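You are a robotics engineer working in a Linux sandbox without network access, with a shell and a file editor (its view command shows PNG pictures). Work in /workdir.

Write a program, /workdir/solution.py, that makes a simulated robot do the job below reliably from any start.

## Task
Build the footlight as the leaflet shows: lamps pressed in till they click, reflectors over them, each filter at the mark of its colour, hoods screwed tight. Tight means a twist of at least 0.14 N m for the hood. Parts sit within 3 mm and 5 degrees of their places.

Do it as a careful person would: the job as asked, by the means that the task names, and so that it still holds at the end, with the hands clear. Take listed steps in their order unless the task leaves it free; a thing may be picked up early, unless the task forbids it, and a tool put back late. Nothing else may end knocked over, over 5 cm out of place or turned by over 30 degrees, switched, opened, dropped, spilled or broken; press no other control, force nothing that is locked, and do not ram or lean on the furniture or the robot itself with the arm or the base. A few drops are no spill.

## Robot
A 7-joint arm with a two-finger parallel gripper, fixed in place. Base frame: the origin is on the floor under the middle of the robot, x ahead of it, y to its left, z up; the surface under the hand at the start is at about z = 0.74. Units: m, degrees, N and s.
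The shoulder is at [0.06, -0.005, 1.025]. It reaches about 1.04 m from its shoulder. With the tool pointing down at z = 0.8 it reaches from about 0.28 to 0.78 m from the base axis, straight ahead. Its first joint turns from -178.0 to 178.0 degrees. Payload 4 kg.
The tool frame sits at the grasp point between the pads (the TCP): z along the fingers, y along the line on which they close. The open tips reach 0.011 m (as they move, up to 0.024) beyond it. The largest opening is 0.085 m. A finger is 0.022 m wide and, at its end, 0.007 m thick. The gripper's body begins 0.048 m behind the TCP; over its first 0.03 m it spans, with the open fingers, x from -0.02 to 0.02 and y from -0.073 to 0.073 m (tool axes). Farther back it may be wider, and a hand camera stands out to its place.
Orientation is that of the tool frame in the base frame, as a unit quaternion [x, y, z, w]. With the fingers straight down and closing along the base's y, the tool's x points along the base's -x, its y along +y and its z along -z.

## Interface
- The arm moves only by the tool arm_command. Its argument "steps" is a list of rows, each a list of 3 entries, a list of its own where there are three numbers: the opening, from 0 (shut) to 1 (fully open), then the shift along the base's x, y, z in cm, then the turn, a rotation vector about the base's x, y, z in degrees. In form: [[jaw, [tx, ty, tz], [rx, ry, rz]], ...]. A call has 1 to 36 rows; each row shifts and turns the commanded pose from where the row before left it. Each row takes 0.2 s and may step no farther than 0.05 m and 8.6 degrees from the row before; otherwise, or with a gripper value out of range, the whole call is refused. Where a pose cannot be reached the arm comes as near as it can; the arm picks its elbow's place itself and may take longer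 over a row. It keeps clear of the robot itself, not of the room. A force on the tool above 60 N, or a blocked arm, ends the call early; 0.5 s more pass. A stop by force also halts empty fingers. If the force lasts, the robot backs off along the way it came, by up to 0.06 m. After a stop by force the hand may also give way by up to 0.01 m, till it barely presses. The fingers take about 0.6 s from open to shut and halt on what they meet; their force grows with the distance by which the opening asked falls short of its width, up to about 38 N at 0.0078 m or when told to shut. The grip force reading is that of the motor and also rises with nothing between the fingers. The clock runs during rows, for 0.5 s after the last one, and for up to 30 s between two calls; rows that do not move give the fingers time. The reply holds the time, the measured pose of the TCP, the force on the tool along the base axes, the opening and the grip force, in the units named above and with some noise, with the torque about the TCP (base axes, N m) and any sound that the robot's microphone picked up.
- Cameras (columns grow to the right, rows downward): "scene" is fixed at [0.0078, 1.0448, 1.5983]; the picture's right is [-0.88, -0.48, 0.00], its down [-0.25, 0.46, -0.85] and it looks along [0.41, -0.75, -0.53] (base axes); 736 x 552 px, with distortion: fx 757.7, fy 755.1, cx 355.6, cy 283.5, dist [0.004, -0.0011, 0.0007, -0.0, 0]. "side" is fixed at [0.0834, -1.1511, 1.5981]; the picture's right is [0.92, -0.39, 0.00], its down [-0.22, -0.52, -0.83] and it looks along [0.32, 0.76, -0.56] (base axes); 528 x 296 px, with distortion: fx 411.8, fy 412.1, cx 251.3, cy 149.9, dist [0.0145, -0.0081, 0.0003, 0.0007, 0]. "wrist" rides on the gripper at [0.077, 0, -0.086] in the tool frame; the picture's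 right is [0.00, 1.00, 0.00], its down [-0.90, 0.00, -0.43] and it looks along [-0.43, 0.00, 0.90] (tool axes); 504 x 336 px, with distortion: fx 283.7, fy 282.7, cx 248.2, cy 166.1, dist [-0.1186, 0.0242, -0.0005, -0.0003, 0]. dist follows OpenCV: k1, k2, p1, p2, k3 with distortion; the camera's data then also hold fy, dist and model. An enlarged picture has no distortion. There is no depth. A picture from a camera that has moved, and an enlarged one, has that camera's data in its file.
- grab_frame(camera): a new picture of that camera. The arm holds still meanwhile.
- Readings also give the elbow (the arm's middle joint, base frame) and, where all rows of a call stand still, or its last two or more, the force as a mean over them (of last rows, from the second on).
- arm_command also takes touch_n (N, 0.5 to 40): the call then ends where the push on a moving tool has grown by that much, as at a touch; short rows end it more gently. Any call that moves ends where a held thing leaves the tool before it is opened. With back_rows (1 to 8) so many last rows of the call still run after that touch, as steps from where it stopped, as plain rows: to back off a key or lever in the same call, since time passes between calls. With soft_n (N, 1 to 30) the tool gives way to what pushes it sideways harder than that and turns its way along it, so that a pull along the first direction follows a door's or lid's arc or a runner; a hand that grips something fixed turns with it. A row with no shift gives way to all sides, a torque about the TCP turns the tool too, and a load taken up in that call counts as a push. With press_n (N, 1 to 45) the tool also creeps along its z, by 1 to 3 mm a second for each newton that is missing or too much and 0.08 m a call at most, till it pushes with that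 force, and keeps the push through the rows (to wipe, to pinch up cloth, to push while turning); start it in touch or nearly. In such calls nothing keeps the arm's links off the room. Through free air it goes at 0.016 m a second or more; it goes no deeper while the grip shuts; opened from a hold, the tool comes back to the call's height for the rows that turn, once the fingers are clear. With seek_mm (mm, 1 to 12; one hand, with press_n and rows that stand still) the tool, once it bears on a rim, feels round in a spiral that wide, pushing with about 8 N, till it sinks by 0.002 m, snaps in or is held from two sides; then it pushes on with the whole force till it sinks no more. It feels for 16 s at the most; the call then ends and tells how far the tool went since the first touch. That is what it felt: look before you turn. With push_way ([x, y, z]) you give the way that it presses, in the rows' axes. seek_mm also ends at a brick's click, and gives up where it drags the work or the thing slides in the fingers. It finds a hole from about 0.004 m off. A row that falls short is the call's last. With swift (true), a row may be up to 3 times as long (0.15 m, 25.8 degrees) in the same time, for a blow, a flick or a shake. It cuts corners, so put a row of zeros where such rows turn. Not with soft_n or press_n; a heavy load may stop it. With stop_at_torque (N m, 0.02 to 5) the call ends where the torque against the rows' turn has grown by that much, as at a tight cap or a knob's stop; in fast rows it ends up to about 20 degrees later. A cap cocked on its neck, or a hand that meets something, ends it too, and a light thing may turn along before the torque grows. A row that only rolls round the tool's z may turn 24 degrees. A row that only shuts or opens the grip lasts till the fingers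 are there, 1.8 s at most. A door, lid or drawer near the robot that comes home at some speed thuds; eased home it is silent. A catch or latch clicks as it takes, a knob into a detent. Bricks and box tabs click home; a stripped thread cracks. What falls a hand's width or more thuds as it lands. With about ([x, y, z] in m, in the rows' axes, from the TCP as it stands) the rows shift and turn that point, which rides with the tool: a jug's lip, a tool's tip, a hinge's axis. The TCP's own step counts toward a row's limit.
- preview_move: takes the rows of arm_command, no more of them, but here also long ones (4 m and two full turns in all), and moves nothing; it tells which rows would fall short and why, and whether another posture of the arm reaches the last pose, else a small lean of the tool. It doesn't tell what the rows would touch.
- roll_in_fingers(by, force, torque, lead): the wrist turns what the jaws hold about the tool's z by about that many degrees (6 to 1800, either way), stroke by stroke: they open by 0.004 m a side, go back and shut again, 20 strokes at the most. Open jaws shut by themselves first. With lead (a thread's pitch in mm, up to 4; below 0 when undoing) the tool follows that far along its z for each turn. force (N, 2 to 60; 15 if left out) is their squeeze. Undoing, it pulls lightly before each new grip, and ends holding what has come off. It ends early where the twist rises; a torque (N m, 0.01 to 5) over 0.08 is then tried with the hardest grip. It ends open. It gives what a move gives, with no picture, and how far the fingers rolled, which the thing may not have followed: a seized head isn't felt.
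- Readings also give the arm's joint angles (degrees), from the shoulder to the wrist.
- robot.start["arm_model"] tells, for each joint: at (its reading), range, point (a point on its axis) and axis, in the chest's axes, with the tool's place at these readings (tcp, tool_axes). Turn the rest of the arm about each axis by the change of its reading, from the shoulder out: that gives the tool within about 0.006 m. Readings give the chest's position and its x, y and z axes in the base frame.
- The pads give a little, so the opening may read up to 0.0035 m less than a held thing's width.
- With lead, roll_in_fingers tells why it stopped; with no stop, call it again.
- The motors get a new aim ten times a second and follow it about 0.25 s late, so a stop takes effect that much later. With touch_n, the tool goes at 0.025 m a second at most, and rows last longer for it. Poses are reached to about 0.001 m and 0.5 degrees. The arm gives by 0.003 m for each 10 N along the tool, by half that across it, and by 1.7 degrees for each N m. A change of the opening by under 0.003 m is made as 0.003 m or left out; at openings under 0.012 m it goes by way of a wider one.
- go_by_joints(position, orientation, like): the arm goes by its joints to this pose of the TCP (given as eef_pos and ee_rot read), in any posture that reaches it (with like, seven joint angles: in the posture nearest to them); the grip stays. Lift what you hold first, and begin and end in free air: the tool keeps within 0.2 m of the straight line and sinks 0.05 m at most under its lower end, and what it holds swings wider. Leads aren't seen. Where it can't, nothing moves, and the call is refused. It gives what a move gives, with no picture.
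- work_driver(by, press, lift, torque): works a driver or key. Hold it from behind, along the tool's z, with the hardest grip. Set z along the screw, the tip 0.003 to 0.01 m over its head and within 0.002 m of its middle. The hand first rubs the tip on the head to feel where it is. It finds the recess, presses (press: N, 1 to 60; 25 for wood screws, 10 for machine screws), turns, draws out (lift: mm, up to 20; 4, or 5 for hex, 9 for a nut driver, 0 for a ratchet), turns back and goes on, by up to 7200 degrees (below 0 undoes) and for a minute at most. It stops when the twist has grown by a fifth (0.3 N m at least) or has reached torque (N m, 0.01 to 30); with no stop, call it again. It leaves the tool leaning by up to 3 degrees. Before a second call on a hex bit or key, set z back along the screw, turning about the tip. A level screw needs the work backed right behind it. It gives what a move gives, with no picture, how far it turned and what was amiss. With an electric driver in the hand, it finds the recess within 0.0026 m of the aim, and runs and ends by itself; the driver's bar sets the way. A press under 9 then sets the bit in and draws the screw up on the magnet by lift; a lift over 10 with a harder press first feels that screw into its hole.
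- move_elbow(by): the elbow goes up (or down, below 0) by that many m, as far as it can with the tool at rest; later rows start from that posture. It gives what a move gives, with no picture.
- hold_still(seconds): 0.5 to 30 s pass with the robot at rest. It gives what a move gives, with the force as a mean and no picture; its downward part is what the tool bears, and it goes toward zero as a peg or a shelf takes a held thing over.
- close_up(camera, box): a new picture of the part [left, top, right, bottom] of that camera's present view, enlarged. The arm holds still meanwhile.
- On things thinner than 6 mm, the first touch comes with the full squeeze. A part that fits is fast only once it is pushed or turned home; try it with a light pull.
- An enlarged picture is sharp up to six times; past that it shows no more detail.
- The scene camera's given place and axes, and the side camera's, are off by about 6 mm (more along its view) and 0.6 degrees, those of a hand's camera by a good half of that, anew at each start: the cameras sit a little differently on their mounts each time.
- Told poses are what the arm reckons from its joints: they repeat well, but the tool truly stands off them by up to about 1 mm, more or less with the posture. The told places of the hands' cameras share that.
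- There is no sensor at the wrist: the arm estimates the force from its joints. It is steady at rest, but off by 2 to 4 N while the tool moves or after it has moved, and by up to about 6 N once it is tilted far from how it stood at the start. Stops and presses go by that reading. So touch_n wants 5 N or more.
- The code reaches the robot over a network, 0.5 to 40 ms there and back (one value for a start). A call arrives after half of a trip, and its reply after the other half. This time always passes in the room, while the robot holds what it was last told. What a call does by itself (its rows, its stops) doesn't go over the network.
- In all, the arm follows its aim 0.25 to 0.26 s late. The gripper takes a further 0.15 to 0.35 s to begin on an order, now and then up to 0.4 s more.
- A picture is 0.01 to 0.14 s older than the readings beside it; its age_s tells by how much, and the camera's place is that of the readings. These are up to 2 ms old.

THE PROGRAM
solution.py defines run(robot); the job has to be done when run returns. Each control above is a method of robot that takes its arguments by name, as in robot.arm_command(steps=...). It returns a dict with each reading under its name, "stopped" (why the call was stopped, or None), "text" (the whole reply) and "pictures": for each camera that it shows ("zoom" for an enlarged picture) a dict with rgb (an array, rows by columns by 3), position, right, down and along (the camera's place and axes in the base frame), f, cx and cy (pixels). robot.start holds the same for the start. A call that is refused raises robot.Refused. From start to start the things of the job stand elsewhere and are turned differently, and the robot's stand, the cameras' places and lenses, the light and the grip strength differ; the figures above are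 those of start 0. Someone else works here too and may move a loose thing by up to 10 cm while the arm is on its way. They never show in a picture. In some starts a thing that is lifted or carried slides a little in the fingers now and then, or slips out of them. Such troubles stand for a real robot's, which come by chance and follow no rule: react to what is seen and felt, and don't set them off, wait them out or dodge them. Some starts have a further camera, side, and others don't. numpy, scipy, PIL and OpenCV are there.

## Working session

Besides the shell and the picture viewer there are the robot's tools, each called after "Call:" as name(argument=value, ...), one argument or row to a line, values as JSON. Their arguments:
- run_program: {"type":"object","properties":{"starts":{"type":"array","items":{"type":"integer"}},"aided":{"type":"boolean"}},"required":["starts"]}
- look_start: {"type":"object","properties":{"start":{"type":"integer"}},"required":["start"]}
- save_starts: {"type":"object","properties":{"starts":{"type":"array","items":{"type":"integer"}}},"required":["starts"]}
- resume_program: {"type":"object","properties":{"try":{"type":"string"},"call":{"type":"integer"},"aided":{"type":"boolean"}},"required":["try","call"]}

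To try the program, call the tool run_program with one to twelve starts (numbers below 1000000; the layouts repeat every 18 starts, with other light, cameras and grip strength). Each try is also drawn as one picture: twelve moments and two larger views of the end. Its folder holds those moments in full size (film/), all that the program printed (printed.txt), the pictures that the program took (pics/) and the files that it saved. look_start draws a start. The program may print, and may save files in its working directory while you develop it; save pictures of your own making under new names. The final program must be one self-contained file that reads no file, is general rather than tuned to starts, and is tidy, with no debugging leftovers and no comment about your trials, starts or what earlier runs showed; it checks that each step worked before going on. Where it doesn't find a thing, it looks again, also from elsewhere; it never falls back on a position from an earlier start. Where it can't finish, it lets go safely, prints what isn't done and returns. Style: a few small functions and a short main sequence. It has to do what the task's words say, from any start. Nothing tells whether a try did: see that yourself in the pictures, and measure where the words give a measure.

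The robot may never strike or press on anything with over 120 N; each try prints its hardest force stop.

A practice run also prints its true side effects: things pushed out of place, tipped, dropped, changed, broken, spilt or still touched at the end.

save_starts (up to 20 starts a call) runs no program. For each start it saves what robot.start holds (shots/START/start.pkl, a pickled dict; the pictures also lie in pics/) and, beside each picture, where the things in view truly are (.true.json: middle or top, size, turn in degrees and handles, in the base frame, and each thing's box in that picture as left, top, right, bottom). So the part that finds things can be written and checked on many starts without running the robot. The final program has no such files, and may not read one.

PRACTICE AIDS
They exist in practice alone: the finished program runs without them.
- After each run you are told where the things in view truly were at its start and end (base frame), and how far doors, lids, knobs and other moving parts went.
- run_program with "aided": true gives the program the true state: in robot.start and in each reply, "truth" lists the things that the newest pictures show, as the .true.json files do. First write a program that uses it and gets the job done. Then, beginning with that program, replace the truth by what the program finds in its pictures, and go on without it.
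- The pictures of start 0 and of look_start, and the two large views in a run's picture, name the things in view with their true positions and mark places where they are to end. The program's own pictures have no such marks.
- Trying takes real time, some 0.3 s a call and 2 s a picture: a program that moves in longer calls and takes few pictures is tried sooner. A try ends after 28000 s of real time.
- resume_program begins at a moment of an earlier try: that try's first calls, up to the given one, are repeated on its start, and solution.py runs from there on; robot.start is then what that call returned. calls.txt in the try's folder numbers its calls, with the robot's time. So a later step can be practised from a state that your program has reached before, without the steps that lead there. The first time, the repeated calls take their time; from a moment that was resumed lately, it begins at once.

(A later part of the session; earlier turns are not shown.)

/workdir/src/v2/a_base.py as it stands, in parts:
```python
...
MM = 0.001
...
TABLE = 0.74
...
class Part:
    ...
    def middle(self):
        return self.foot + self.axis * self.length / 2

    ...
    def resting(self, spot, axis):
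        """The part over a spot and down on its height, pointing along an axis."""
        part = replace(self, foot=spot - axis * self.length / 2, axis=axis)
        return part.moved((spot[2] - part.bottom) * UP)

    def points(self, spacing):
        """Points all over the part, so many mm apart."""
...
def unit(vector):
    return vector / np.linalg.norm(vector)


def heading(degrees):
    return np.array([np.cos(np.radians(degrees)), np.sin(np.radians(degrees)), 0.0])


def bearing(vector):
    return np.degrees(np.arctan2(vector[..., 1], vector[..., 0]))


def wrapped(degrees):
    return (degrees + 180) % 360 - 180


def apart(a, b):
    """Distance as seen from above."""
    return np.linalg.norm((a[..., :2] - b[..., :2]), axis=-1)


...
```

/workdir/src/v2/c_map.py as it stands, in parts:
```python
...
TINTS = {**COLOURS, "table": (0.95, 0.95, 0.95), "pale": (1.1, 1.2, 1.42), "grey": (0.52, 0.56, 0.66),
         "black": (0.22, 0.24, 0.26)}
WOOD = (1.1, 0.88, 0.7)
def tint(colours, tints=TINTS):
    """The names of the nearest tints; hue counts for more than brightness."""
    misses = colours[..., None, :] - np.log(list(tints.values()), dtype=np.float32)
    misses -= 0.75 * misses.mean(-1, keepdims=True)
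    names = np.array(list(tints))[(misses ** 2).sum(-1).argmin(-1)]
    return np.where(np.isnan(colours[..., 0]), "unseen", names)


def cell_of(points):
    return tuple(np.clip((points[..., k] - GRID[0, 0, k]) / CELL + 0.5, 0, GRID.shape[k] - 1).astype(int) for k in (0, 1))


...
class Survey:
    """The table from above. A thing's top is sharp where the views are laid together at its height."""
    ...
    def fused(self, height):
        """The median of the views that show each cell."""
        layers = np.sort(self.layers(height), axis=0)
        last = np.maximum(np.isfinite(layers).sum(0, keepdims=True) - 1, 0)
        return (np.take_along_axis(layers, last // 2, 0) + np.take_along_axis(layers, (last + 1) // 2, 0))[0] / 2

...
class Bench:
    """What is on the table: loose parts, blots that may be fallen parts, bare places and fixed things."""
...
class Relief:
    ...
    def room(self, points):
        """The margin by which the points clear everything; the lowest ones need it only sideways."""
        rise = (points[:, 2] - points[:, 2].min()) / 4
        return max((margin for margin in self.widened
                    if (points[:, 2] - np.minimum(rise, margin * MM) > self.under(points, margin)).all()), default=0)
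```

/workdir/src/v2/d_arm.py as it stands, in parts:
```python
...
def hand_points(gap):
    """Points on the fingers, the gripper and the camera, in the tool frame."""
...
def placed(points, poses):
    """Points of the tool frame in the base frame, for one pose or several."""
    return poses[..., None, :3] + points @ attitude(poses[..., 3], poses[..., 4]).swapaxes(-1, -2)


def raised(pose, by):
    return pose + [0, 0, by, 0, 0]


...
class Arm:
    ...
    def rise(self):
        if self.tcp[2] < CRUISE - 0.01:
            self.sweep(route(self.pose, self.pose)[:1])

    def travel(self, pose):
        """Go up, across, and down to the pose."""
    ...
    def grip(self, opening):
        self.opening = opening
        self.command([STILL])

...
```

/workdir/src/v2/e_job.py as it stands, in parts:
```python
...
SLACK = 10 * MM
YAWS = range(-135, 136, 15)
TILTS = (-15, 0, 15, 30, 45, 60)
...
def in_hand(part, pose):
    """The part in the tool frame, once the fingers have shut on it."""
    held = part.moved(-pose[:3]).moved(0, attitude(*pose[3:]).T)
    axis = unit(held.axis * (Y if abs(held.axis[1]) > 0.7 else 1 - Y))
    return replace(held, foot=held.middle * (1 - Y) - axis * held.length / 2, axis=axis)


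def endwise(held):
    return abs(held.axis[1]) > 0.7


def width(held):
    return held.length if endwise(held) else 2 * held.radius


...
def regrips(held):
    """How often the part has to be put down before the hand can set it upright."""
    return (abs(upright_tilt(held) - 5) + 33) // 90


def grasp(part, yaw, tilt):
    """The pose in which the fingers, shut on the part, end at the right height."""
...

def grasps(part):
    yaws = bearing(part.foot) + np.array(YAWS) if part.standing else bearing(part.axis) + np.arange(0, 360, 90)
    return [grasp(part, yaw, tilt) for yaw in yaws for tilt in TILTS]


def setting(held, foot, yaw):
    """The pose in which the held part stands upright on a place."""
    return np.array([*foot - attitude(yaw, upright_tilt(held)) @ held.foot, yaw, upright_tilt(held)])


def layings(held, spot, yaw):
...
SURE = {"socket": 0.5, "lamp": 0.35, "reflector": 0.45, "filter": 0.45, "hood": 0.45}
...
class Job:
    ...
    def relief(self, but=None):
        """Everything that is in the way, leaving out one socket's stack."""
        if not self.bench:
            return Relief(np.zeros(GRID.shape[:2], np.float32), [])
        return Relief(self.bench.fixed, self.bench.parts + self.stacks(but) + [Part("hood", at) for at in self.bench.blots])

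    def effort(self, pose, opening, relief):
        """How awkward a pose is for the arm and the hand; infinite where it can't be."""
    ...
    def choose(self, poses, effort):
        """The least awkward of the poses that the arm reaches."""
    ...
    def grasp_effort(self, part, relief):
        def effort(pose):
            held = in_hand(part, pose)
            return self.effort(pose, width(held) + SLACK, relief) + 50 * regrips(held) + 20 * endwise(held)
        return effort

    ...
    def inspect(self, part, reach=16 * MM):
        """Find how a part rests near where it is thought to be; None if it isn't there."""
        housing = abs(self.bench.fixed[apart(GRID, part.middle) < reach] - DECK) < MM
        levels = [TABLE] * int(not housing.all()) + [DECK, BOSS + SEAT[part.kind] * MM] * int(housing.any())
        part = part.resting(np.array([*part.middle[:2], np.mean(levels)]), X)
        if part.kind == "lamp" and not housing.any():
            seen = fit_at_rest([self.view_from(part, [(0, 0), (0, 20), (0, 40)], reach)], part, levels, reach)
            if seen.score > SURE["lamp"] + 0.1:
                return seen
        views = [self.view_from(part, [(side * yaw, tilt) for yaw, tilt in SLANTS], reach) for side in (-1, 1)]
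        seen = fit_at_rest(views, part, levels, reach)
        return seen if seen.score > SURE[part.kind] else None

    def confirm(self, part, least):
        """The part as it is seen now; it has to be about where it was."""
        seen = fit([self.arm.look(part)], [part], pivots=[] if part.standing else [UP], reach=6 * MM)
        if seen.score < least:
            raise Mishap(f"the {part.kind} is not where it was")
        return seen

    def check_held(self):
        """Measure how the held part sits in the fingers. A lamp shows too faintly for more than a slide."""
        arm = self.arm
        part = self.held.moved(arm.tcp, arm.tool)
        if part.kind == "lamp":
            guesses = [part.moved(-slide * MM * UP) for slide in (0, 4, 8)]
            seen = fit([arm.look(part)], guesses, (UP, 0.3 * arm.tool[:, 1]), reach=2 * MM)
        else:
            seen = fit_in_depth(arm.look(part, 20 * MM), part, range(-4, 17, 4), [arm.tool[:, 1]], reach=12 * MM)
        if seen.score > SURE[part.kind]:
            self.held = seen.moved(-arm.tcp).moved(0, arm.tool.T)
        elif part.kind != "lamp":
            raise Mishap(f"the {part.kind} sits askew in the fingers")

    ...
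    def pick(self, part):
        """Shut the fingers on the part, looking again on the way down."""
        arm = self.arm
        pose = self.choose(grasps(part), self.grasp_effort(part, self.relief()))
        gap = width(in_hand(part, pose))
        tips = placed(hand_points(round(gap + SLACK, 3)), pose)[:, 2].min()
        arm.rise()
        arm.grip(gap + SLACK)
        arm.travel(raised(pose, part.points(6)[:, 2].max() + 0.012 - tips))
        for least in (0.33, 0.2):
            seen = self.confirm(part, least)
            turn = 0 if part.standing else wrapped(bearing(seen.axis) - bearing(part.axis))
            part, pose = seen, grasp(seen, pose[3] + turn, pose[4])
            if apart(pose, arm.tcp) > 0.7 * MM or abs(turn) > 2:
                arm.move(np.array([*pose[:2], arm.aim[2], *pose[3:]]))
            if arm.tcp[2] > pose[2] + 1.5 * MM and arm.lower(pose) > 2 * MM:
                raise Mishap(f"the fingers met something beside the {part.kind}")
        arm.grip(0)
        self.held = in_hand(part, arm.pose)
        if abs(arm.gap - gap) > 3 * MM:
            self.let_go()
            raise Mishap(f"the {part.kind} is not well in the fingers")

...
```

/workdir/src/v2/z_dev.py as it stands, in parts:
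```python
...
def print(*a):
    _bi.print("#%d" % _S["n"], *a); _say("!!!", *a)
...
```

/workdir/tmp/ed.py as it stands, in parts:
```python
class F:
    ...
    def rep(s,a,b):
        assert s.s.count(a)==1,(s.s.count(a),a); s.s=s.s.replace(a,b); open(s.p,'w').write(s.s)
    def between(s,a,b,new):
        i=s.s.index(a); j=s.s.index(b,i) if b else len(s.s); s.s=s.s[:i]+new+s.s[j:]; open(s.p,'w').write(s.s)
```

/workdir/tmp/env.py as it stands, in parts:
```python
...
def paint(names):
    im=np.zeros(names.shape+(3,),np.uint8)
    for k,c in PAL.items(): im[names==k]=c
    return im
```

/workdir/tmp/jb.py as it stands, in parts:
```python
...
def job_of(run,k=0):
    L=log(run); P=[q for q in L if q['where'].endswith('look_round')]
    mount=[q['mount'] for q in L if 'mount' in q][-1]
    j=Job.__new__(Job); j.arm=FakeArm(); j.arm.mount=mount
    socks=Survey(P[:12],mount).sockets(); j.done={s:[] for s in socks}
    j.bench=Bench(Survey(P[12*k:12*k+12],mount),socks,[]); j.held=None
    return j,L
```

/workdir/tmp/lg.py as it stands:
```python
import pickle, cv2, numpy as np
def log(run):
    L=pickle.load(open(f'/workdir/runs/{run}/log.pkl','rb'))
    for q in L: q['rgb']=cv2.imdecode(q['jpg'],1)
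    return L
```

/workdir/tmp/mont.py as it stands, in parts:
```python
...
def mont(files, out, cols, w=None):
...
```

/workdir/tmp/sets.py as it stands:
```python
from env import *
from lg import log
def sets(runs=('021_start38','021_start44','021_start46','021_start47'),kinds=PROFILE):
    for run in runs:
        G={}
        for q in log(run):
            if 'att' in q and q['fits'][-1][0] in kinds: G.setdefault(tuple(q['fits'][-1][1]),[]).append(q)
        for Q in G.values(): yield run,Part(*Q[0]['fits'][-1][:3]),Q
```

```bash
cd /workdir; ls runs | tail -30; cat tmp/s15.py tmp/s14.py tmp/ed.py tmp/env.py tmp/jb.py
```

```text
016_start36
016_start37
017_start38
017_start39
017_start40
017_start41
017_start42
017_start43
017_start44
017_start45
018_start46
018_start47
018_start48
018_start49
019_start38
019_start39
019_start40
019_start42
020_start38
020_start44
020_start45
020_start46
021_start38
021_start44
021_start46
021_start47
022_start38
022_start44
022_start45
022_start46
from env import *
from lg import log
L=log('022_start38'); Q=[i for i,q in enumerate(L) if 'levels' in q and q['nviews']==2 and q['n']>695 and q['reach']>0.04]
def sphere(n):
    k=np.arange(n)+0.5; z=1-2*k/n
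    return [heading(137.5*i)*np.sqrt(1-h*h)+h*UP for i,h in zip(k,z)]
n,blur=int(sys.argv[1]),int(sys.argv[2])
for i in Q[:8]:
    q=L[i]; g=Part(*q['guess']); V=[View(L[j],L[j]['mount']) for j in (i-1,i)]
    for v in V: v.discount([p for p in (Part(*s) for s in q['stacks']) if apart(p.middle,g.middle)<0.15])
    t=time.time(); spot=g.middle*(1-UP)
    p=fit(V,[g.resting(spot+l*UP,a) for l in q['levels'] for a in sphere(n)],(X,Y,UP),(X,Y,UP),q['reach'],blur)
    print(n,blur,i,(g.middle*1000).round(),'%.2f'%p.score,(p.middle*1000).round(),p.axis.round(2),'%.0fs'%(time.time()-t),flush=True)
from s12 import *
for kind in sys.argv[1:]:
    out=[]; t0=time.time()
    for r,t,V,pair in list(cases(kind))[::2]:
        p=fit_at_rest(V,t.moved(np.array([*rng.uniform(-8*MM,8*MM,2),0])),[TABLE],16*MM)
        out.append('%d:%.2f/%.0f/%.1f'%(round(t.axis[2]),p.score,cls(p,t),np.linalg.norm(p.middle-t.middle)*1000))
    print(kind,'%.1fs'%((time.time()-t0)/len(out)),' '.join(out),flush=True)
class F:
    def __init__(s,name): s.p='/workdir/src/v2/'+name; s.s=open(s.p).read()
    def rep(s,a,b):
        assert s.s.count(a)==1,(s.s.count(a),a); s.s=s.s.replace(a,b); open(s.p,'w').write(s.s)
    def between(s,a,b,new):
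        i=s.s.index(a); j=s.s.index(b,i) if b else len(s.s); s.s=s.s[:i]+new+s.s[j:]; open(s.p,'w').write(s.s)
import sys,glob,time; sys.path[:0]=['/workdir/tmp']
from data import *
from mont import mont
exec(''.join(open(f).read() for f in sorted(glob.glob('/workdir/src/v2/[a-y]_*.py'))))
warnings.simplefilter('ignore')
np.set_printoptions(precision=3,suppress=True,linewidth=170)
MOUNTS=pickle.load(open('/workdir/tmp/mounts.pkl','rb'))
def pics(s):
    S,C,T=load(s)
    for p in S: p['tcp'],p['tool']=p['p'],p['R']
    return S,T
PAL=dict(red=(0,0,255),green=(0,200,0),blue=(255,0,0),yellow=(0,255,255),table=(120,160,185),wood=(0,110,230),pale=(255,255,255),grey=(110,110,110),black=(20,20,20),unseen=(90,0,90))
def paint(names):
    im=np.zeros(names.shape+(3,),np.uint8)
    for k,c in PAL.items(): im[names==k]=c
    return im
from env import *
from lg import log
class FakeArm(Arm):
    def __init__(s,pose=np.array([.45,0,.95,0,0])):
        s.shoulder=np.array([0.06,-0.005,1.025]); s.opening=0.03; s.mount=np.zeros(6); s.set(pose)
    def set(s,pose): s.reading=dict(eef_pos=pose[:3],ee_rot=Rotation.from_matrix(attitude(*pose[3:])).as_quat(),finger_gap=0.02)
    def can_follow(s,p): return True
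def job_of(run,k=0):
    L=log(run); P=[q for q in L if q['where'].endswith('look_round')]
    mount=[q['mount'] for q in L if 'mount' in q][-1]
    j=Job.__new__(Job); j.arm=FakeArm(); j.arm.mount=mount
    socks=Survey(P[:12],mount).sockets(); j.done={s:[] for s in socks}
    j.bench=Bench(Survey(P[12*k:12*k+12],mount),socks,[]); j.held=None
    return j,L
```

```bash
cd /workdir; grep -n '!!!' runs/022_start44/trace.txt | cut -c1-160 | head -30; cat tmp/seg.sh; cat tmp/ov.py; cat tmp/s12.py; cat tmp/s16.py
```

```text
102:!!! Mishap: INJECTED drop of lamp in row 32/36 at [465 -79 830]
145:!!! Mishap: INJECTED drop of lamp in row 17/18 at [446 -34 787]
189:!!! Mishap: INJECTED drop of lamp in row 12/13 at [429 164 785]
274:!!! Mishap: INJECTED drop of lamp in row 10/36 at [449 143 790]
321:!!! Mishap: there is no room for the hand
353:!!! Mishap: there is no room for the hand
380:!!! Mishap: there is no room for the hand
409:!!! Mishap: there is no room for the hand
438:!!! Mishap: there is no room for the hand
467:!!! Mishap: there is no room for the hand
494:!!! Mishap: there is no room for the hand
495:!!! Not finished: too many mishaps
#!/bin/sh
# seg.sh RUN FROM TO [width]: trace between call numbers, without carry noise
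awk -v a=$2 -v b=$3 '/^  #[0-9]/{n=substr($1,2)+0} n>=a&&n<=b' /workdir/runs/$1/trace.txt | sed -e 's/ q \[[^]]*\]//' -e "s/{'mean force': [^]]*\],* *//" -e 's/stopped in row.*as was asked.*/TOUCH/' -e 's/  */ /g' -e 's/\[ /[/g' -e "s/{'touch_n': 6}/low/" -e 's/ [0-9]s$//' | grep -v "^ #[0-9]* arm_ [0-9]* t[^}a-z]*gap [0-9.]* *}* *$\|== carry\|== map_again\|== look_round\|== recover\| go_b \|^ ways" | cut -c1-${4:-150}
from env import *
from lg import log
def draw(q,parts=None,dots=True):
    v=View(q,q.get('mount',np.zeros(6))); im=np.ascontiguousarray(q['rgb'][...,::-1]).copy()
    if parts is None: parts=[Part(*q['guess'])]+[Part(*f[:3]) for f in q['fits'][-1:]] if 'guess' in q else []
    for p,c in zip(parts,[(255,0,255),(0,255,0),(0,0,255)]):
        for x,y in v.project(outline(p,v.eye,1.5)[0]): cv2.circle(im,(int(x),int(y)),1,c,-1)
    return im
if __name__=='__main__':
    ims=[]
    for a in sys.argv[3:]:
        r,ids=a.split(':'); L=log(r if '_' in r else glob.glob(f'/workdir/runs/*_start{r}')[0].split('/')[-1])
        for i in ids.split(','):
            if i[0].isdigit(): ims.append(draw(L[int(i)]))
            else: ims+=[draw(q) for q in L if q['where'].endswith(i.split('=')[0]) and q['fits'] and q['fits'][0][0]==i.split('=')[1]]
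    mont(ims,'/workdir/tmp/o.png',int(sys.argv[1]),int(sys.argv[2]))
from sets import *
rng=np.random.default_rng(0)
def cls(p,t):
    a=np.degrees(np.arccos(np.clip(p.axis@t.axis,-1,1)))
    return a
def n(V,p): return np.mean([len(outline(p,v.eye)[0]) for v in V])
def cases(kind):
    for r,t,Q in sets(kinds=[kind]):
        A={q['att']:q for q in Q}
        for pair in [((-45,58),(45,58)),((135,-25),(45,-25)),((135,-25),(-135,-25))][:3]:
            if all(a in A for a in pair): yield r,t,[View(A[a],A[a]['mount']) for a in pair],pair[1]
    if kind=='filter':
        for r in ('020_start38','020_start44'):
            L=log(r)
            for a,b,xy in ([(141,142,(.675,-.007))] if r[-2:]=='38' else [(132,133,(.661,-.275)),(165,166,(.659,-.157))]):
                yield r,Part('filter',np.array([*xy,TABLE])),[View(L[i],L[i]['mount']) for i in (a,b)],'45'
if __name__=='__main__':
  for kind in sys.argv[1:]:
    out=[]
    for r,t,V,pair in cases(kind):
        spot=t.middle*(1-UP)+TABLE*UP+[*rng.uniform(-8*MM,8*MM,2),0]; res=[]
        for name,axes,piv in [('up',[UP],[]),('inv',[-UP],[]),('lie',list(map(heading,range(0,360,10))),[UP])]:
            p=fit(V,[t.resting(spot,a) for a in axes],(X,Y),piv,16*MM,blur=5); res.append(p)
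        res.append(fit(V,[t.resting(res[2].middle*(1-UP)+TABLE*UP,-res[2].axis)],(X,Y),[UP],3*MM))
        ok=[cls(p,t)<12 and apart(p.middle,t.middle)<3*MM for p in res]
        m=[]
        for al in (0,0.5,1):
            sc=np.array([p.score*n(V,p)**al for p in res])
            m.append(max([s for s,o in zip(sc,ok) if o] or [0])/max(s for s,o in zip(sc,ok) if not o))
        out.append('%d%s%s:%.2f/%.2f/%.2f'%(round(t.axis[2]),'' if pair[1]==58 else '~','!' if ok[3] else '',*m))
    print(kind,' '.join(out),flush=True)
from ov import *
L=log('022_start38')
def sphere(n):
    k=np.arange(n)+0.5; z=1-2*k/n
    return [heading(137.5*i)*np.sqrt(1-h*h)+h*UP for i,h in zip(k,z)]
ims=[]
for i in (188,192):
    q=L[i]; g=Part(*q['guess']); V=[View(L[j],L[j]['mount']) for j in (i-1,i)]
    m=np.array([.462,-.054,.801])
    p=fit(V,[Part('filter',m-a*9.4*MM,a) for a in sphere(200)],(X,Y,UP),(X,Y,UP),2*MM,3)
    print(i,p.score,p.middle,p.axis,p.bottom,[[round(match([v],p,b)[0].score,2) for v in V] for b in (1,3,5)],q['f'])
    for v in V: v.discount([s for s in (Part(*s) for s in q['stacks']) if apart(s.middle,g.middle)<0.15])
    print([[round(match([v],p,b)[0].score,2) for v in V] for b in (1,3,5)])
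    for j,v in zip((i-1,i),V):
        im=draw(L[j],[p]); im[v.unexplained<3]=(255,255,0); ims.append(im)
mont(ims,'o.png',4,480)
```

```bash
cd /workdir; grep -v '^  #' runs/022_start44/trace.txt | cut -c1-220 | tail -60
```

```text
== map_again
== look_round
    parts h[ 614 -469] h[ 480 -493] h[ 680 -585] h[ 364 -491] bf[690 -57] yf[ 662 -275] rf[ 660 -157] gf[ 728 -315] r[648 206] r[592 120] r[626  28] r[722 116] l?[474 114] blots
== fetch lamp  [ 490.8 -251.5  805.2]
== inspect lamp  [474. 114. 748.]
    chose psi 0 tilt 0 stretch 0.47 0s
    fit[106] inspect lamp 0.49 [474.2 109.9 748. ] d [ 0.2 -4.1  0. ] ax [-34  93   0] 2s
== pick lamp  [474.2 109.9 748. ]
!!! Mishap: there is no room for the hand
== recover
== map_again
== look_round
    parts h[ 480 -493] h[ 614 -469] h[ 680 -585] h[ 364 -491] bf[690 -57] yf[ 662 -275] rf[ 660 -157] gf[ 728 -315] r[626  28] r[648 206] r[592 120] r[722 116] l?[472 114] blots [ 936 -373] [ 942 -451] [842  30] [886  56
== fetch lamp  [ 490.8 -251.5  805.2]
== inspect lamp  [472. 114. 748.]
    chose psi 0 tilt 0 stretch 0.47 0s
    fit[119] inspect lamp 0.48 [474.3 109.7 748. ] d [ 2.3 -4.3  0. ] ax [-34  93   0] 2s
== pick lamp  [474.3 109.7 748. ]
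!!! Mishap: there is no room for the hand
== recover
== map_again
== look_round
    parts h[ 680 -585] h[ 614 -469] h[ 480 -493] h[ 364 -491] bf[690 -57] yf[ 662 -275] rf[ 660 -157] gf[ 728 -315] r[648 206] r[592 120] r[722 116] r[626  28] l?[474 112] blots [ 928 -433]
== fetch lamp  [ 490.8 -251.5  805.2]
== inspect lamp  [474. 112. 748.]
    chose psi 0 tilt 0 stretch 0.47 0s
    fit[132] inspect lamp 0.56 [474.2 109.8 748. ] d [ 0.2 -2.2  0. ] ax [-34  93   0] 2s
== pick lamp  [474.2 109.8 748. ]
!!! Mishap: there is no room for the hand
== recover
== map_again
== look_round
    parts h[ 614 -469] h[ 680 -585] h[ 480 -493] h[ 364 -491] bf[690 -57] yf[ 662 -275] rf[ 660 -157] gf[ 728 -315] r[626  28] r[722 116] r[592 120] r[648 206] l?[474 112] blots
== fetch lamp  [ 490.8 -251.5  805.2]
== inspect lamp  [474. 112. 748.]
    chose psi 0 tilt 0 stretch 0.47 0s
    fit[145] inspect lamp 0.53 [474.2 109.8 748. ] d [ 0.2 -2.2  0. ] ax [-34  93   0] 2s
== pick lamp  [474.2 109.8 748. ]
!!! Mishap: there is no room for the hand
== recover
== map_again
== look_round
    parts h[ 680 -585] h[ 614 -469] h[ 480 -493] h[ 364 -491] bf[690 -57] yf[ 662 -275] gf[ 728 -315] rf[ 660 -157] r[626  28] r[648 206] r[722 116] r[592 120] l?[474 112] blots [ 940 -457]
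== fetch lamp  [ 490.8 -251.5  805.2]
== inspect lamp  [474. 112. 748.]
    chose psi 0 tilt 0 stretch 0.47 0s
    fit[158] inspect lamp 0.54 [474.1 110.  748. ] d [ 0.1 -2.   0. ] ax [-34  93   0] 2s
== pick lamp  [474.1 110.  748. ]
!!! Mishap: there is no room for the hand
== recover
== map_again
== look_round
    parts h[ 680 -585] h[ 614 -469] h[ 480 -493] h[ 364 -491] bf[690 -57] yf[ 662 -275] rf[ 660 -157] gf[ 728 -315] r[648 206] r[592 120] r[626  28] r[722 116] l?[474 114] blots
== fetch lamp  [ 490.8 -251.5  805.2]
== inspect lamp  [474. 114. 748.]
    chose psi 0 tilt 0 stretch 0.47 0s
    fit[171] inspect lamp 0.49 [474.2 109.7 748. ] d [ 0.2 -4.3  0. ] ax [-34  93   0] 2s
== pick lamp  [474.2 109.7 748. ]
!!! Mishap: there is no room for the hand
!!! Not finished: too many mishaps
```

```bash
cd /workdir/tmp; cat > s17.py <<'E'
from jb import *
j,L=job_of('022_start44',k=-2 if 0 else 8)
P=[q for q in L if q['where'].endswith('look_round')]
S=Survey(P[-12:],j.arm.mount); j.bench=Bench(S,list(j.done),[])
lamp=Part('lamp',np.zeros(3),unit(np.array([-.34,.93,0]))); lamp=lamp.resting(np.array([.4742,.1098,TABLE]),lamp.axis)
ims=[]
for h in (0.005,0.016):
    g=tint(S.fused(h),{**TINTS,'wood':WOOD}); im=paint(g)
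    c=cell_of(lamp.middle); 
    m=(j.bench.fixed>0).astype(np.uint8); e=m-cv2.erode(m,np.ones((3,3),np.uint8)); im[e>0]=(0,0,0)
    im[cell_of(lamp.points(1))]=(255,0,255)
    ims.append(cv2.resize(im[c[0]-50:c[0]+50,c[1]-50:c[1]+90],None,fx=4,fy=4,interpolation=0))
    f=np.nan_to_num(np.exp(S.fused(h)))[...,::-1]; f=np.clip(f*170,0,255).astype(np.uint8)
    ims.append(cv2.resize(f[c[0]-50:c[0]+50,c[1]-50:c[1]+90],None,fx=4,fy=4,interpolation=0))
mont(ims,'o.png',2,560)
E
python3 s17.py; ls ../runs/022_start44; grep -i -m3 'rack\|holder\|tray' -r ../start0/pics/000_scene.json ../shots/*/pics/000_scene.true.json 2>/dev/null | head -3 | cut -c1-600
```

```text
calls.txt
film
film.png
log.pkl
pics
printed.txt
solution.py
trace.txt
```

View /workdir/tmp/o.png

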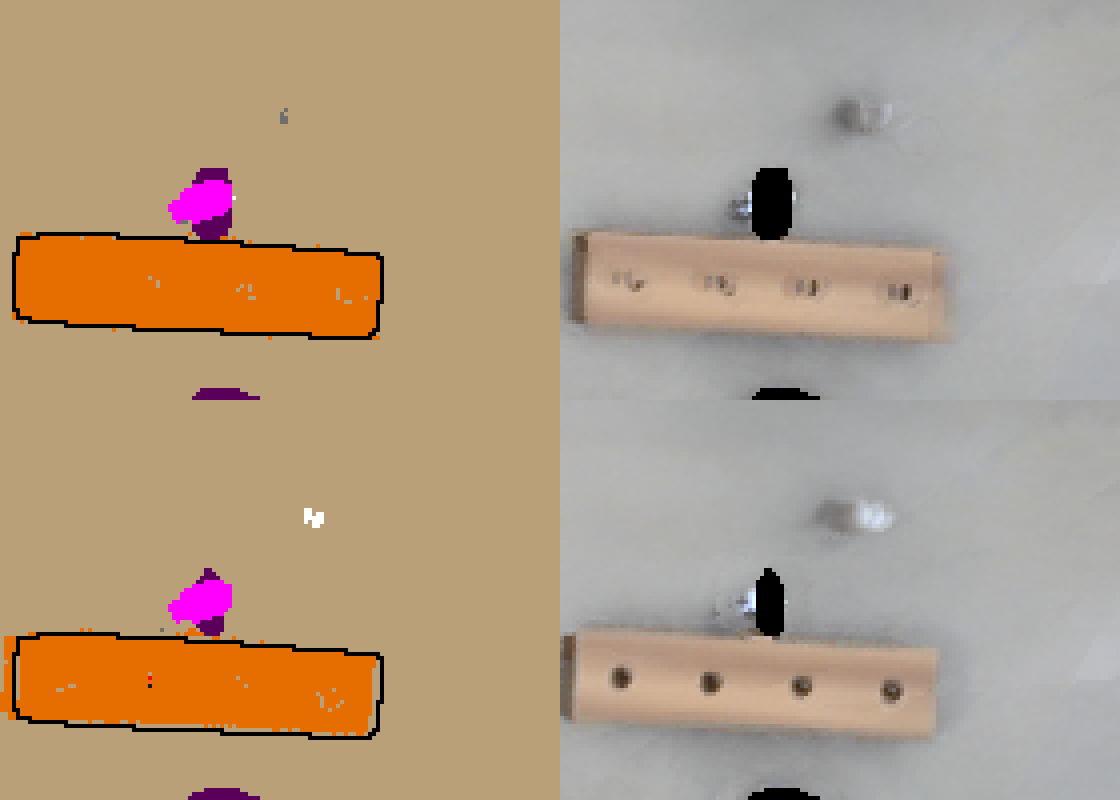

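```bash
cd /workdir/tmp; cat > e1.py <<'E'
from ed import F
j=F('e_job.py')
j.rep('''            if seen.score > SURE["lamp"] + 0.1:
''','''            if seen.score > SURE["lamp"] + 0.1 and not seen.standing:
''')
j.between('def grasps(part):','def setting(','''def grasps(part):
    """Ways to take the part. A lamp that lies close to something can be taken by its ends, off centre."""
    yaws = bearing(part.foot) + np.array(YAWS) if part.standing else bearing(part.axis) + np.arange(0, 360, 90)
    poses = [grasp(part, yaw, tilt) for yaw in yaws for tilt in TILTS]
    if part.kind == "lamp" and not part.standing:
        poses += [grasp(part, yaw, 0) + [*side * MM * heading(yaw), 0, 0] for yaw in yaws[1::2] for side in (-6, 6)]
    return poses


''')
j.rep('''            return self.effort(pose, width(held) + SLACK, relief) + 50 * regrips(held) + 20 * endwise(held)
''','''            awkward = 50 * regrips(held) + endwise(held) * (20 + 3000 * abs(held.middle[0]))
            return self.effort(pose, width(held) + 4 * MM, relief) + awkward
''')
j.between('''        arm = self.arm
        pose = self.choose(grasps(part)''','''            if apart(pose, arm.tcp) > 0.7''','''        arm, relief = self.arm, self.relief()
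        pose = self.choose(grasps(part), self.grasp_effort(part, relief))
        gap = width(in_hand(part, pose))
        hand = placed(hand_points(round(gap + 4 * MM, 3)), pose)
        arm.rise()
        arm.grip(gap + min((2 + relief.room(hand)) * MM, SLACK))
        arm.travel(raised(pose, part.points(6)[:, 2].max() + 0.012 - hand[:, 2].min()))
        for least in (0.33, 0.2):
            seen = self.confirm(part, least)
            turn = 0 if part.standing else wrapped(bearing(seen.axis) - bearing(part.axis))
            place = seen.middle + Rotation.from_euler("z", turn, degrees=True).apply(pose[:3] - part.middle)
            part, pose = seen, np.array([*place, pose[3] + turn, pose[4]])
''')
E
python3 e1.py; cat >> s17.py <<'E'
j.bench.parts=[p for p in j.bench.parts if p.kind!='lamp']
e=j.grasp_effort(lamp,j.relief())
for p in grasps(lamp):
    if e(p)<np.inf: print(p,e(p),j.relief().room(placed(hand_points(0.034),p)))
E
python3 s17.py; for a in "150 2" "80 2"; do timeout 550 python3 s15.py $a > s15_${a// /_}.txt & done; wait; cat s15_*.txt
```

```text
[  0.469   0.108   0.764 380.082   0.   ] 82.35663535699102 2
150 2 188 [429. -56. 822.] 0.59 [463. -54. 801.] [0.97 0.11 0.22] 157s
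150 2 190 [429. -56. 822.] 0.60 [463. -54. 802.] [0.97 0.1  0.22] 161s
150 2 192 [ 473. -130.  822.] 0.31 [ 442. -161.  800.] [-0.84 -0.52  0.18] 157s
80 2 188 [429. -56. 822.] 0.59 [463. -54. 801.] [0.97 0.11 0.22] 85s
80 2 190 [429. -56. 822.] 0.59 [463. -54. 800.] [0.97 0.12 0.23] 82s
80 2 192 [ 473. -130.  822.] 0.29 [ 500. -114.  843.] [0.8  0.52 0.29] 86s
80 2 194 [ 518. -204.  822.] 0.33 [ 479. -237.  800.] [-0.85 -0.52 -0.06] 85s
80 2 196 [ 562. -277.  822.] 0.25 [ 517. -278.  800.] [-0.77 -0.51  0.38] 85s
80 2 210 [429. -56. 822.] 0.58 [463. -54. 801.] [0.97 0.11 0.22] 87s
```

```bash
cd /workdir; grep -h 'misfit' runs/019*/trace.txt runs/020*/trace.txt runs/022*/trace.txt | sed -e 's/\[ */[/g' -e 's/  */ /g' | awk '{k=$3; $1="";$2="";$3=""; sub(/\[[^]]*\] d/,""); a[k]=a[k] " |" $0} END{for(k in a) print k, a[k] "\n"}' | sed 's/ [0-9]s//g' | cut -c1-2600; cat tmp/s9.py
```

```text
reflector  |   0.92  [0.9 -0.6 0.7] ax [-1 0 99] |   0.92  [0.9 -0.3 0.7] ax [-1 0 99] |   0.94  [1.2 -0.7 0.3] ax [0 0 99] |   0.97  [0. 0.8 -0.2] ax [0 -3 99] |   0.93  [0.5 0.9 0.2] ax [0 0 99] |   0.93  [-0.2 -0.3 0.6] ax [0 0 99] |   0.95  [0.3 1.2 0.1] ax [0 0 99] |   0.86  [0.4 0.2 1.1] ax [0 0 99] |   0.89  [1.2 -0.6 0.3] ax [-1 0 99] |   0.89  [0.8 -0.3 0.4] ax [0 0 99] |   0.94  [0.5 0.5 0.3] ax [0 0 99] |   0.95  [0.2 0.2 0.8] ax [0 0 99] |   0.95  [-0.2 -0.1 0.5] ax [0 0 99] |   0.92  [0.5 0.5 0.5] ax [0 0 99] |   0.93  [1. -0.4 0.5] ax [0 0 99] |   0.98  [1.9 1. 0.1] ax [-10 -7 99] |   0.95  [0.4 -0. 0.4] ax [-1 0 99] |   0.82  [-0.2 0.5 0.1] ax [-1 2 99] |   0.88  [-0.2 0.1 0.4] ax [0 0 99] |   0.92  [0.7 -0.8 0.8] ax [-1 0 99] |   0.99  [1.9 0.3 0. ] ax [-5 -4 99] |   0.90  [-0. -0.3 0.4] ax [0 0 99] |   0.92  [-0.3 0.4 0. ] ax [0 0 99] |   0.95  [0.2 -0. 1. ] ax [-1 0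 99] |   0.92  [0.7 -0.3 1. ] ax [0 0 99] |   0.94  [0.5 -0.2 0.2] ax [0 0 99] |   0.98  [0.8 0. -0.8] ax [-2 0 99] |   0.88  [-0.4 -0.2 -0.8] ax [-1 1 99] |   0.87  [-0.1 0.4 -0.4] ax [-1 1 99] |   0.91  [0.2 -0.3 0.3] ax [0 0 99] |   0.99  [0.6 -0.7 -1. ] ax [0 0 99]

hood  |   0.88  [0.6 -0.1 0.4] ax [-1 0 99] |   0.82  [-1.1 0.2 0.1] ax [0 0 99] |   0.86  [0. -0.6 0.2] ax [0 0 99] |   0.80  [-1.4 0. 0.8] ax [0 0 99] |   0.81  [0.4 -0.9 0.4] ax [0 0 99] |   0.83  [-0.8 -0.1 0.6] ax [0 0 99] |   0.90  [-0.2 -0. 0.4] ax [0 0 99] |   0.89  [-0.1 -0.6 0.4] ax [0 0 99] |   0.80  [0.8 0. 0. ] ax [0 0 99] |   0.82  [-0. -0.1 -0.3] ax [0 0 99] |   0.76  [0.4 0. 0. ] ax [0 0 99] |   0.79  [-0.4 -0.1 0.1] ax [0 0 99] |   0.81  [0.4 0.3 -0.1] ax [-1 0 99] |   0.79  [-0.5 -0.1 -0.1] ax [1 0 99] |   0.81  [0.2 0.5 0.3] ax [0 0 99] |   0.85  [-0.5 0.3 -0.6] ax [0 0 99] |   0.85  [0.4 -0.4 0.1] ax [-1 0 99] |   0.82  [-0.4 -0.4 -0.3] ax [0 0 99] |   0.81  [0.3 -0.4 0.2] ax [-1 0 99] |   0.81  [0.1 -0.3 -0.4] ax [-1 0 99] |   0.84  [-0.1 -0.1 -0.2] ax [0 0 99] |   0.83  [0.9 -0.5 0.1] ax [-1 0 99] |   0.95  [0.7 -0.8 0.1] ax [-2 0 99] |   0.88  [0. -0.5 -0. ] ax [-1 0 99] |   0.89  [0. -0.6 -0.2] ax [0 0 99] |   0.81  [-0.3 0.3 -0.5] ax [0 0 99] |   0.77  [0.5 -0.6 -0.5] ax [0 1 99] |   0.82  [-0.2 -0.1 -0.6] ax [0 0 99] |   0.87  [-0.6 -0.8 0.5] ax [0 0 99] |   0.86  [-0.3 0.1 -0.5] ax [0 0 99] |   0.88  [2.2 -0.8 0.3] ax [-5 0 99] |   0.82  [0.3 0.2 -0.5] ax [0 0 99] |   0.86  [0. -0.1 -0.7] ax [0 0 99]

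filter  |   0.82  [1.3 -0.9 0.9] ax [0 0 99] |   0.80  [2.1 -0.6 1.4] ax [0 0 99] |   0.83  [-0.2 -0. 0.7] ax [-2 -3 99] |   0.82  [1.8 0. 0.5] ax [-3 2 99] |   0.87  [0.1 -0.7 -1.1] ax [1 -3 99] |   0.81  [0.6 -0.7 0.5] ax [2 5 99] |   0.84  [-0.5 0.2 -2.1] ax [1 0 99] |   0.92  [-0.9 0.1 0.5] ax [-1 1 99] |   0.86  [0.9 0.3 -0.7] ax [-2 3 99] |   0.78  [1.7 -0.7 1.5] ax [-4 4 99] |   0.80  [0.8 -0. -0.2] ax [0 2 99] |   0.89  [0.5 -0.3 1.4] ax [1 -4 99] |   0.78  [0.6 -0.4 -1.8] ax [1 -1 99] |   0.85  [0.8 -0.6 -0.4] ax [1 4 99] |   0.82  [0.4 0.2 -0.6] ax [3 -1 99] |   0.85  [1.5 -0.6 1.9] ax [-2 -3 99] |   0.81  [1.9 0.3 0.1] ax [-3 1 99] |   0.81  [0.7 0.6 -1.5] ax [0 0 99] |   0.80  [0.6 0.8 -1.5] ax [6 -1 99] |   0.84  [0.7 0.1 -0.2] ax [0 3 99] |   0.82  [1.4 -1.1 0.8] ax [-1 4 99]

lamp  |   0.53  [0.7 0.5 0.3] ax [-2 -1 99] |   0.53  [0.3 -0.4 0.5] ax [0 3 99] |   0.63  [0.8 -0.2 0.3] ax [-7 0 99] |   0.51  [0.5 0.3 0.6] ax [-2 0 99] |   0.50  [0.1 0.2 0.4] ax [-6 -1 99] |   0.60  [0.5 -0.3 -0.2] ax [-2 0 99] |   0.52  [-0. 0.3 0.3] ax [-1 0 99] |   0.52  [0.4 0.1 0. ] ax [-3 -2 99] |   0.45  [0.6 -0.4 0.6] ax [0 4 99] |   0.58  [0.6 -0.5 0.4] ax [-2 1 99] |   0.57  [0.1 -0.2 -0.6] ax [-8 4 99] |   0.51  [0.4 0.2 0.1] ax [-2 -3 99] |   0.46  [-0.3 -0.9 0.4] ax [0 0 99] |   0.60  [0.4 0.2 0.1] ax [-4 -2 99] |   0.51  [0.5 0.6 0.4] ax [0 0 99] |   0.50  [-0.5 -0. 0.3] ax [-1 0 99] |   0.55  [0.1 -0.3 0.3] ax [0 3 99] |   0.65  [0.4 -0.5 -0.2] ax [-6 0 99] |   0.64  [0.7 -0.1 0.1] ax [-6 2 99] |   0.48  [0.1 -0.5 0.5] ax [0 1 99] |   0.52  [-1. -0.5 0.5] ax [0 2 99] |   0.54  [-0.3 -0. 0.1] ax [0 0 99] |   0.53  [0.2 0.1 -0. ] ax [-2 0 99] |   0.56  [-0.2 -0.8 -0.2] ax [1 3 99] |   0.50  [-0.1 -0.9 -0.2] ax [1 3 99] |   0.56  [0.3 -1.1 0.1] ax [0 3 99] |   0.51  [0.5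 -1. 0.5] ax [2 -7 99] |   0.57  [-0.2 0.1 -2.2] ax [-7 7 99] |   0.54  [0.4 0.2 0.4] ax [-1 0 99] |   0.53  [0.5 0. 0.6] ax [-2 -2 99] |   0.53  [0.1 -0.4 0.6] ax [0 2 99] |   0.63  [0.5 0.2 -0.3] ax [-5 3 99] |   0.51  [1. 0.2 0.5] ax [-2 0 99] |   0.50  [0.1 -0.2 0.3] ax [0 2 99] |   0.55  [0.2 -0.2 0.7] ax [0 2 99] |   0.56  [-0.1 -0.2 -1. ] ax [-9 4 99] |   0.55  [3. -2.2 1.1] ax [-7 1 99] |   0.62  [-0. -0.3 -1.2] ax [-8 4 99] |   0.57  [0.5 0.2 0.1] ax [-1 0 99] |   0.50  [0.8 0.5 0.1] ax [-2 -2 99]

from env import *
from lg import log
for run in sorted(r.split('/')[-1] for a in sys.argv[1:] for r in glob.glob(f'/workdir/runs/{a}*')):
    L=log(run); A=[q for q in L if q['where'].endswith('look_round')]
    mount=[q['mount'] for q in L if 'mount' in q][-1]; out=[]
    for k in range(len(A)//12):
        S=Survey(A[12*k:12*k+12],mount); T=GRID[S.table]; lf=main_patch((S.ground=='pale')&S.table); rk=main_patch((S.ground=='wood')&S.table)
        out.append([*T[:,:2].min(0)*100,*T[:,:2].max(0)*100,GRID[lf][:,0].min()*100,GRID[lf][:,1].min()*100,GRID[lf][:,1].max()*100,rk.sum()/25])
    out=np.array(out).round().astype(int); print(run,len(out),' '.join('%d..%d'%(a,b) for a,b in zip(out.min(0),out.max(0))),flush=True)
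```

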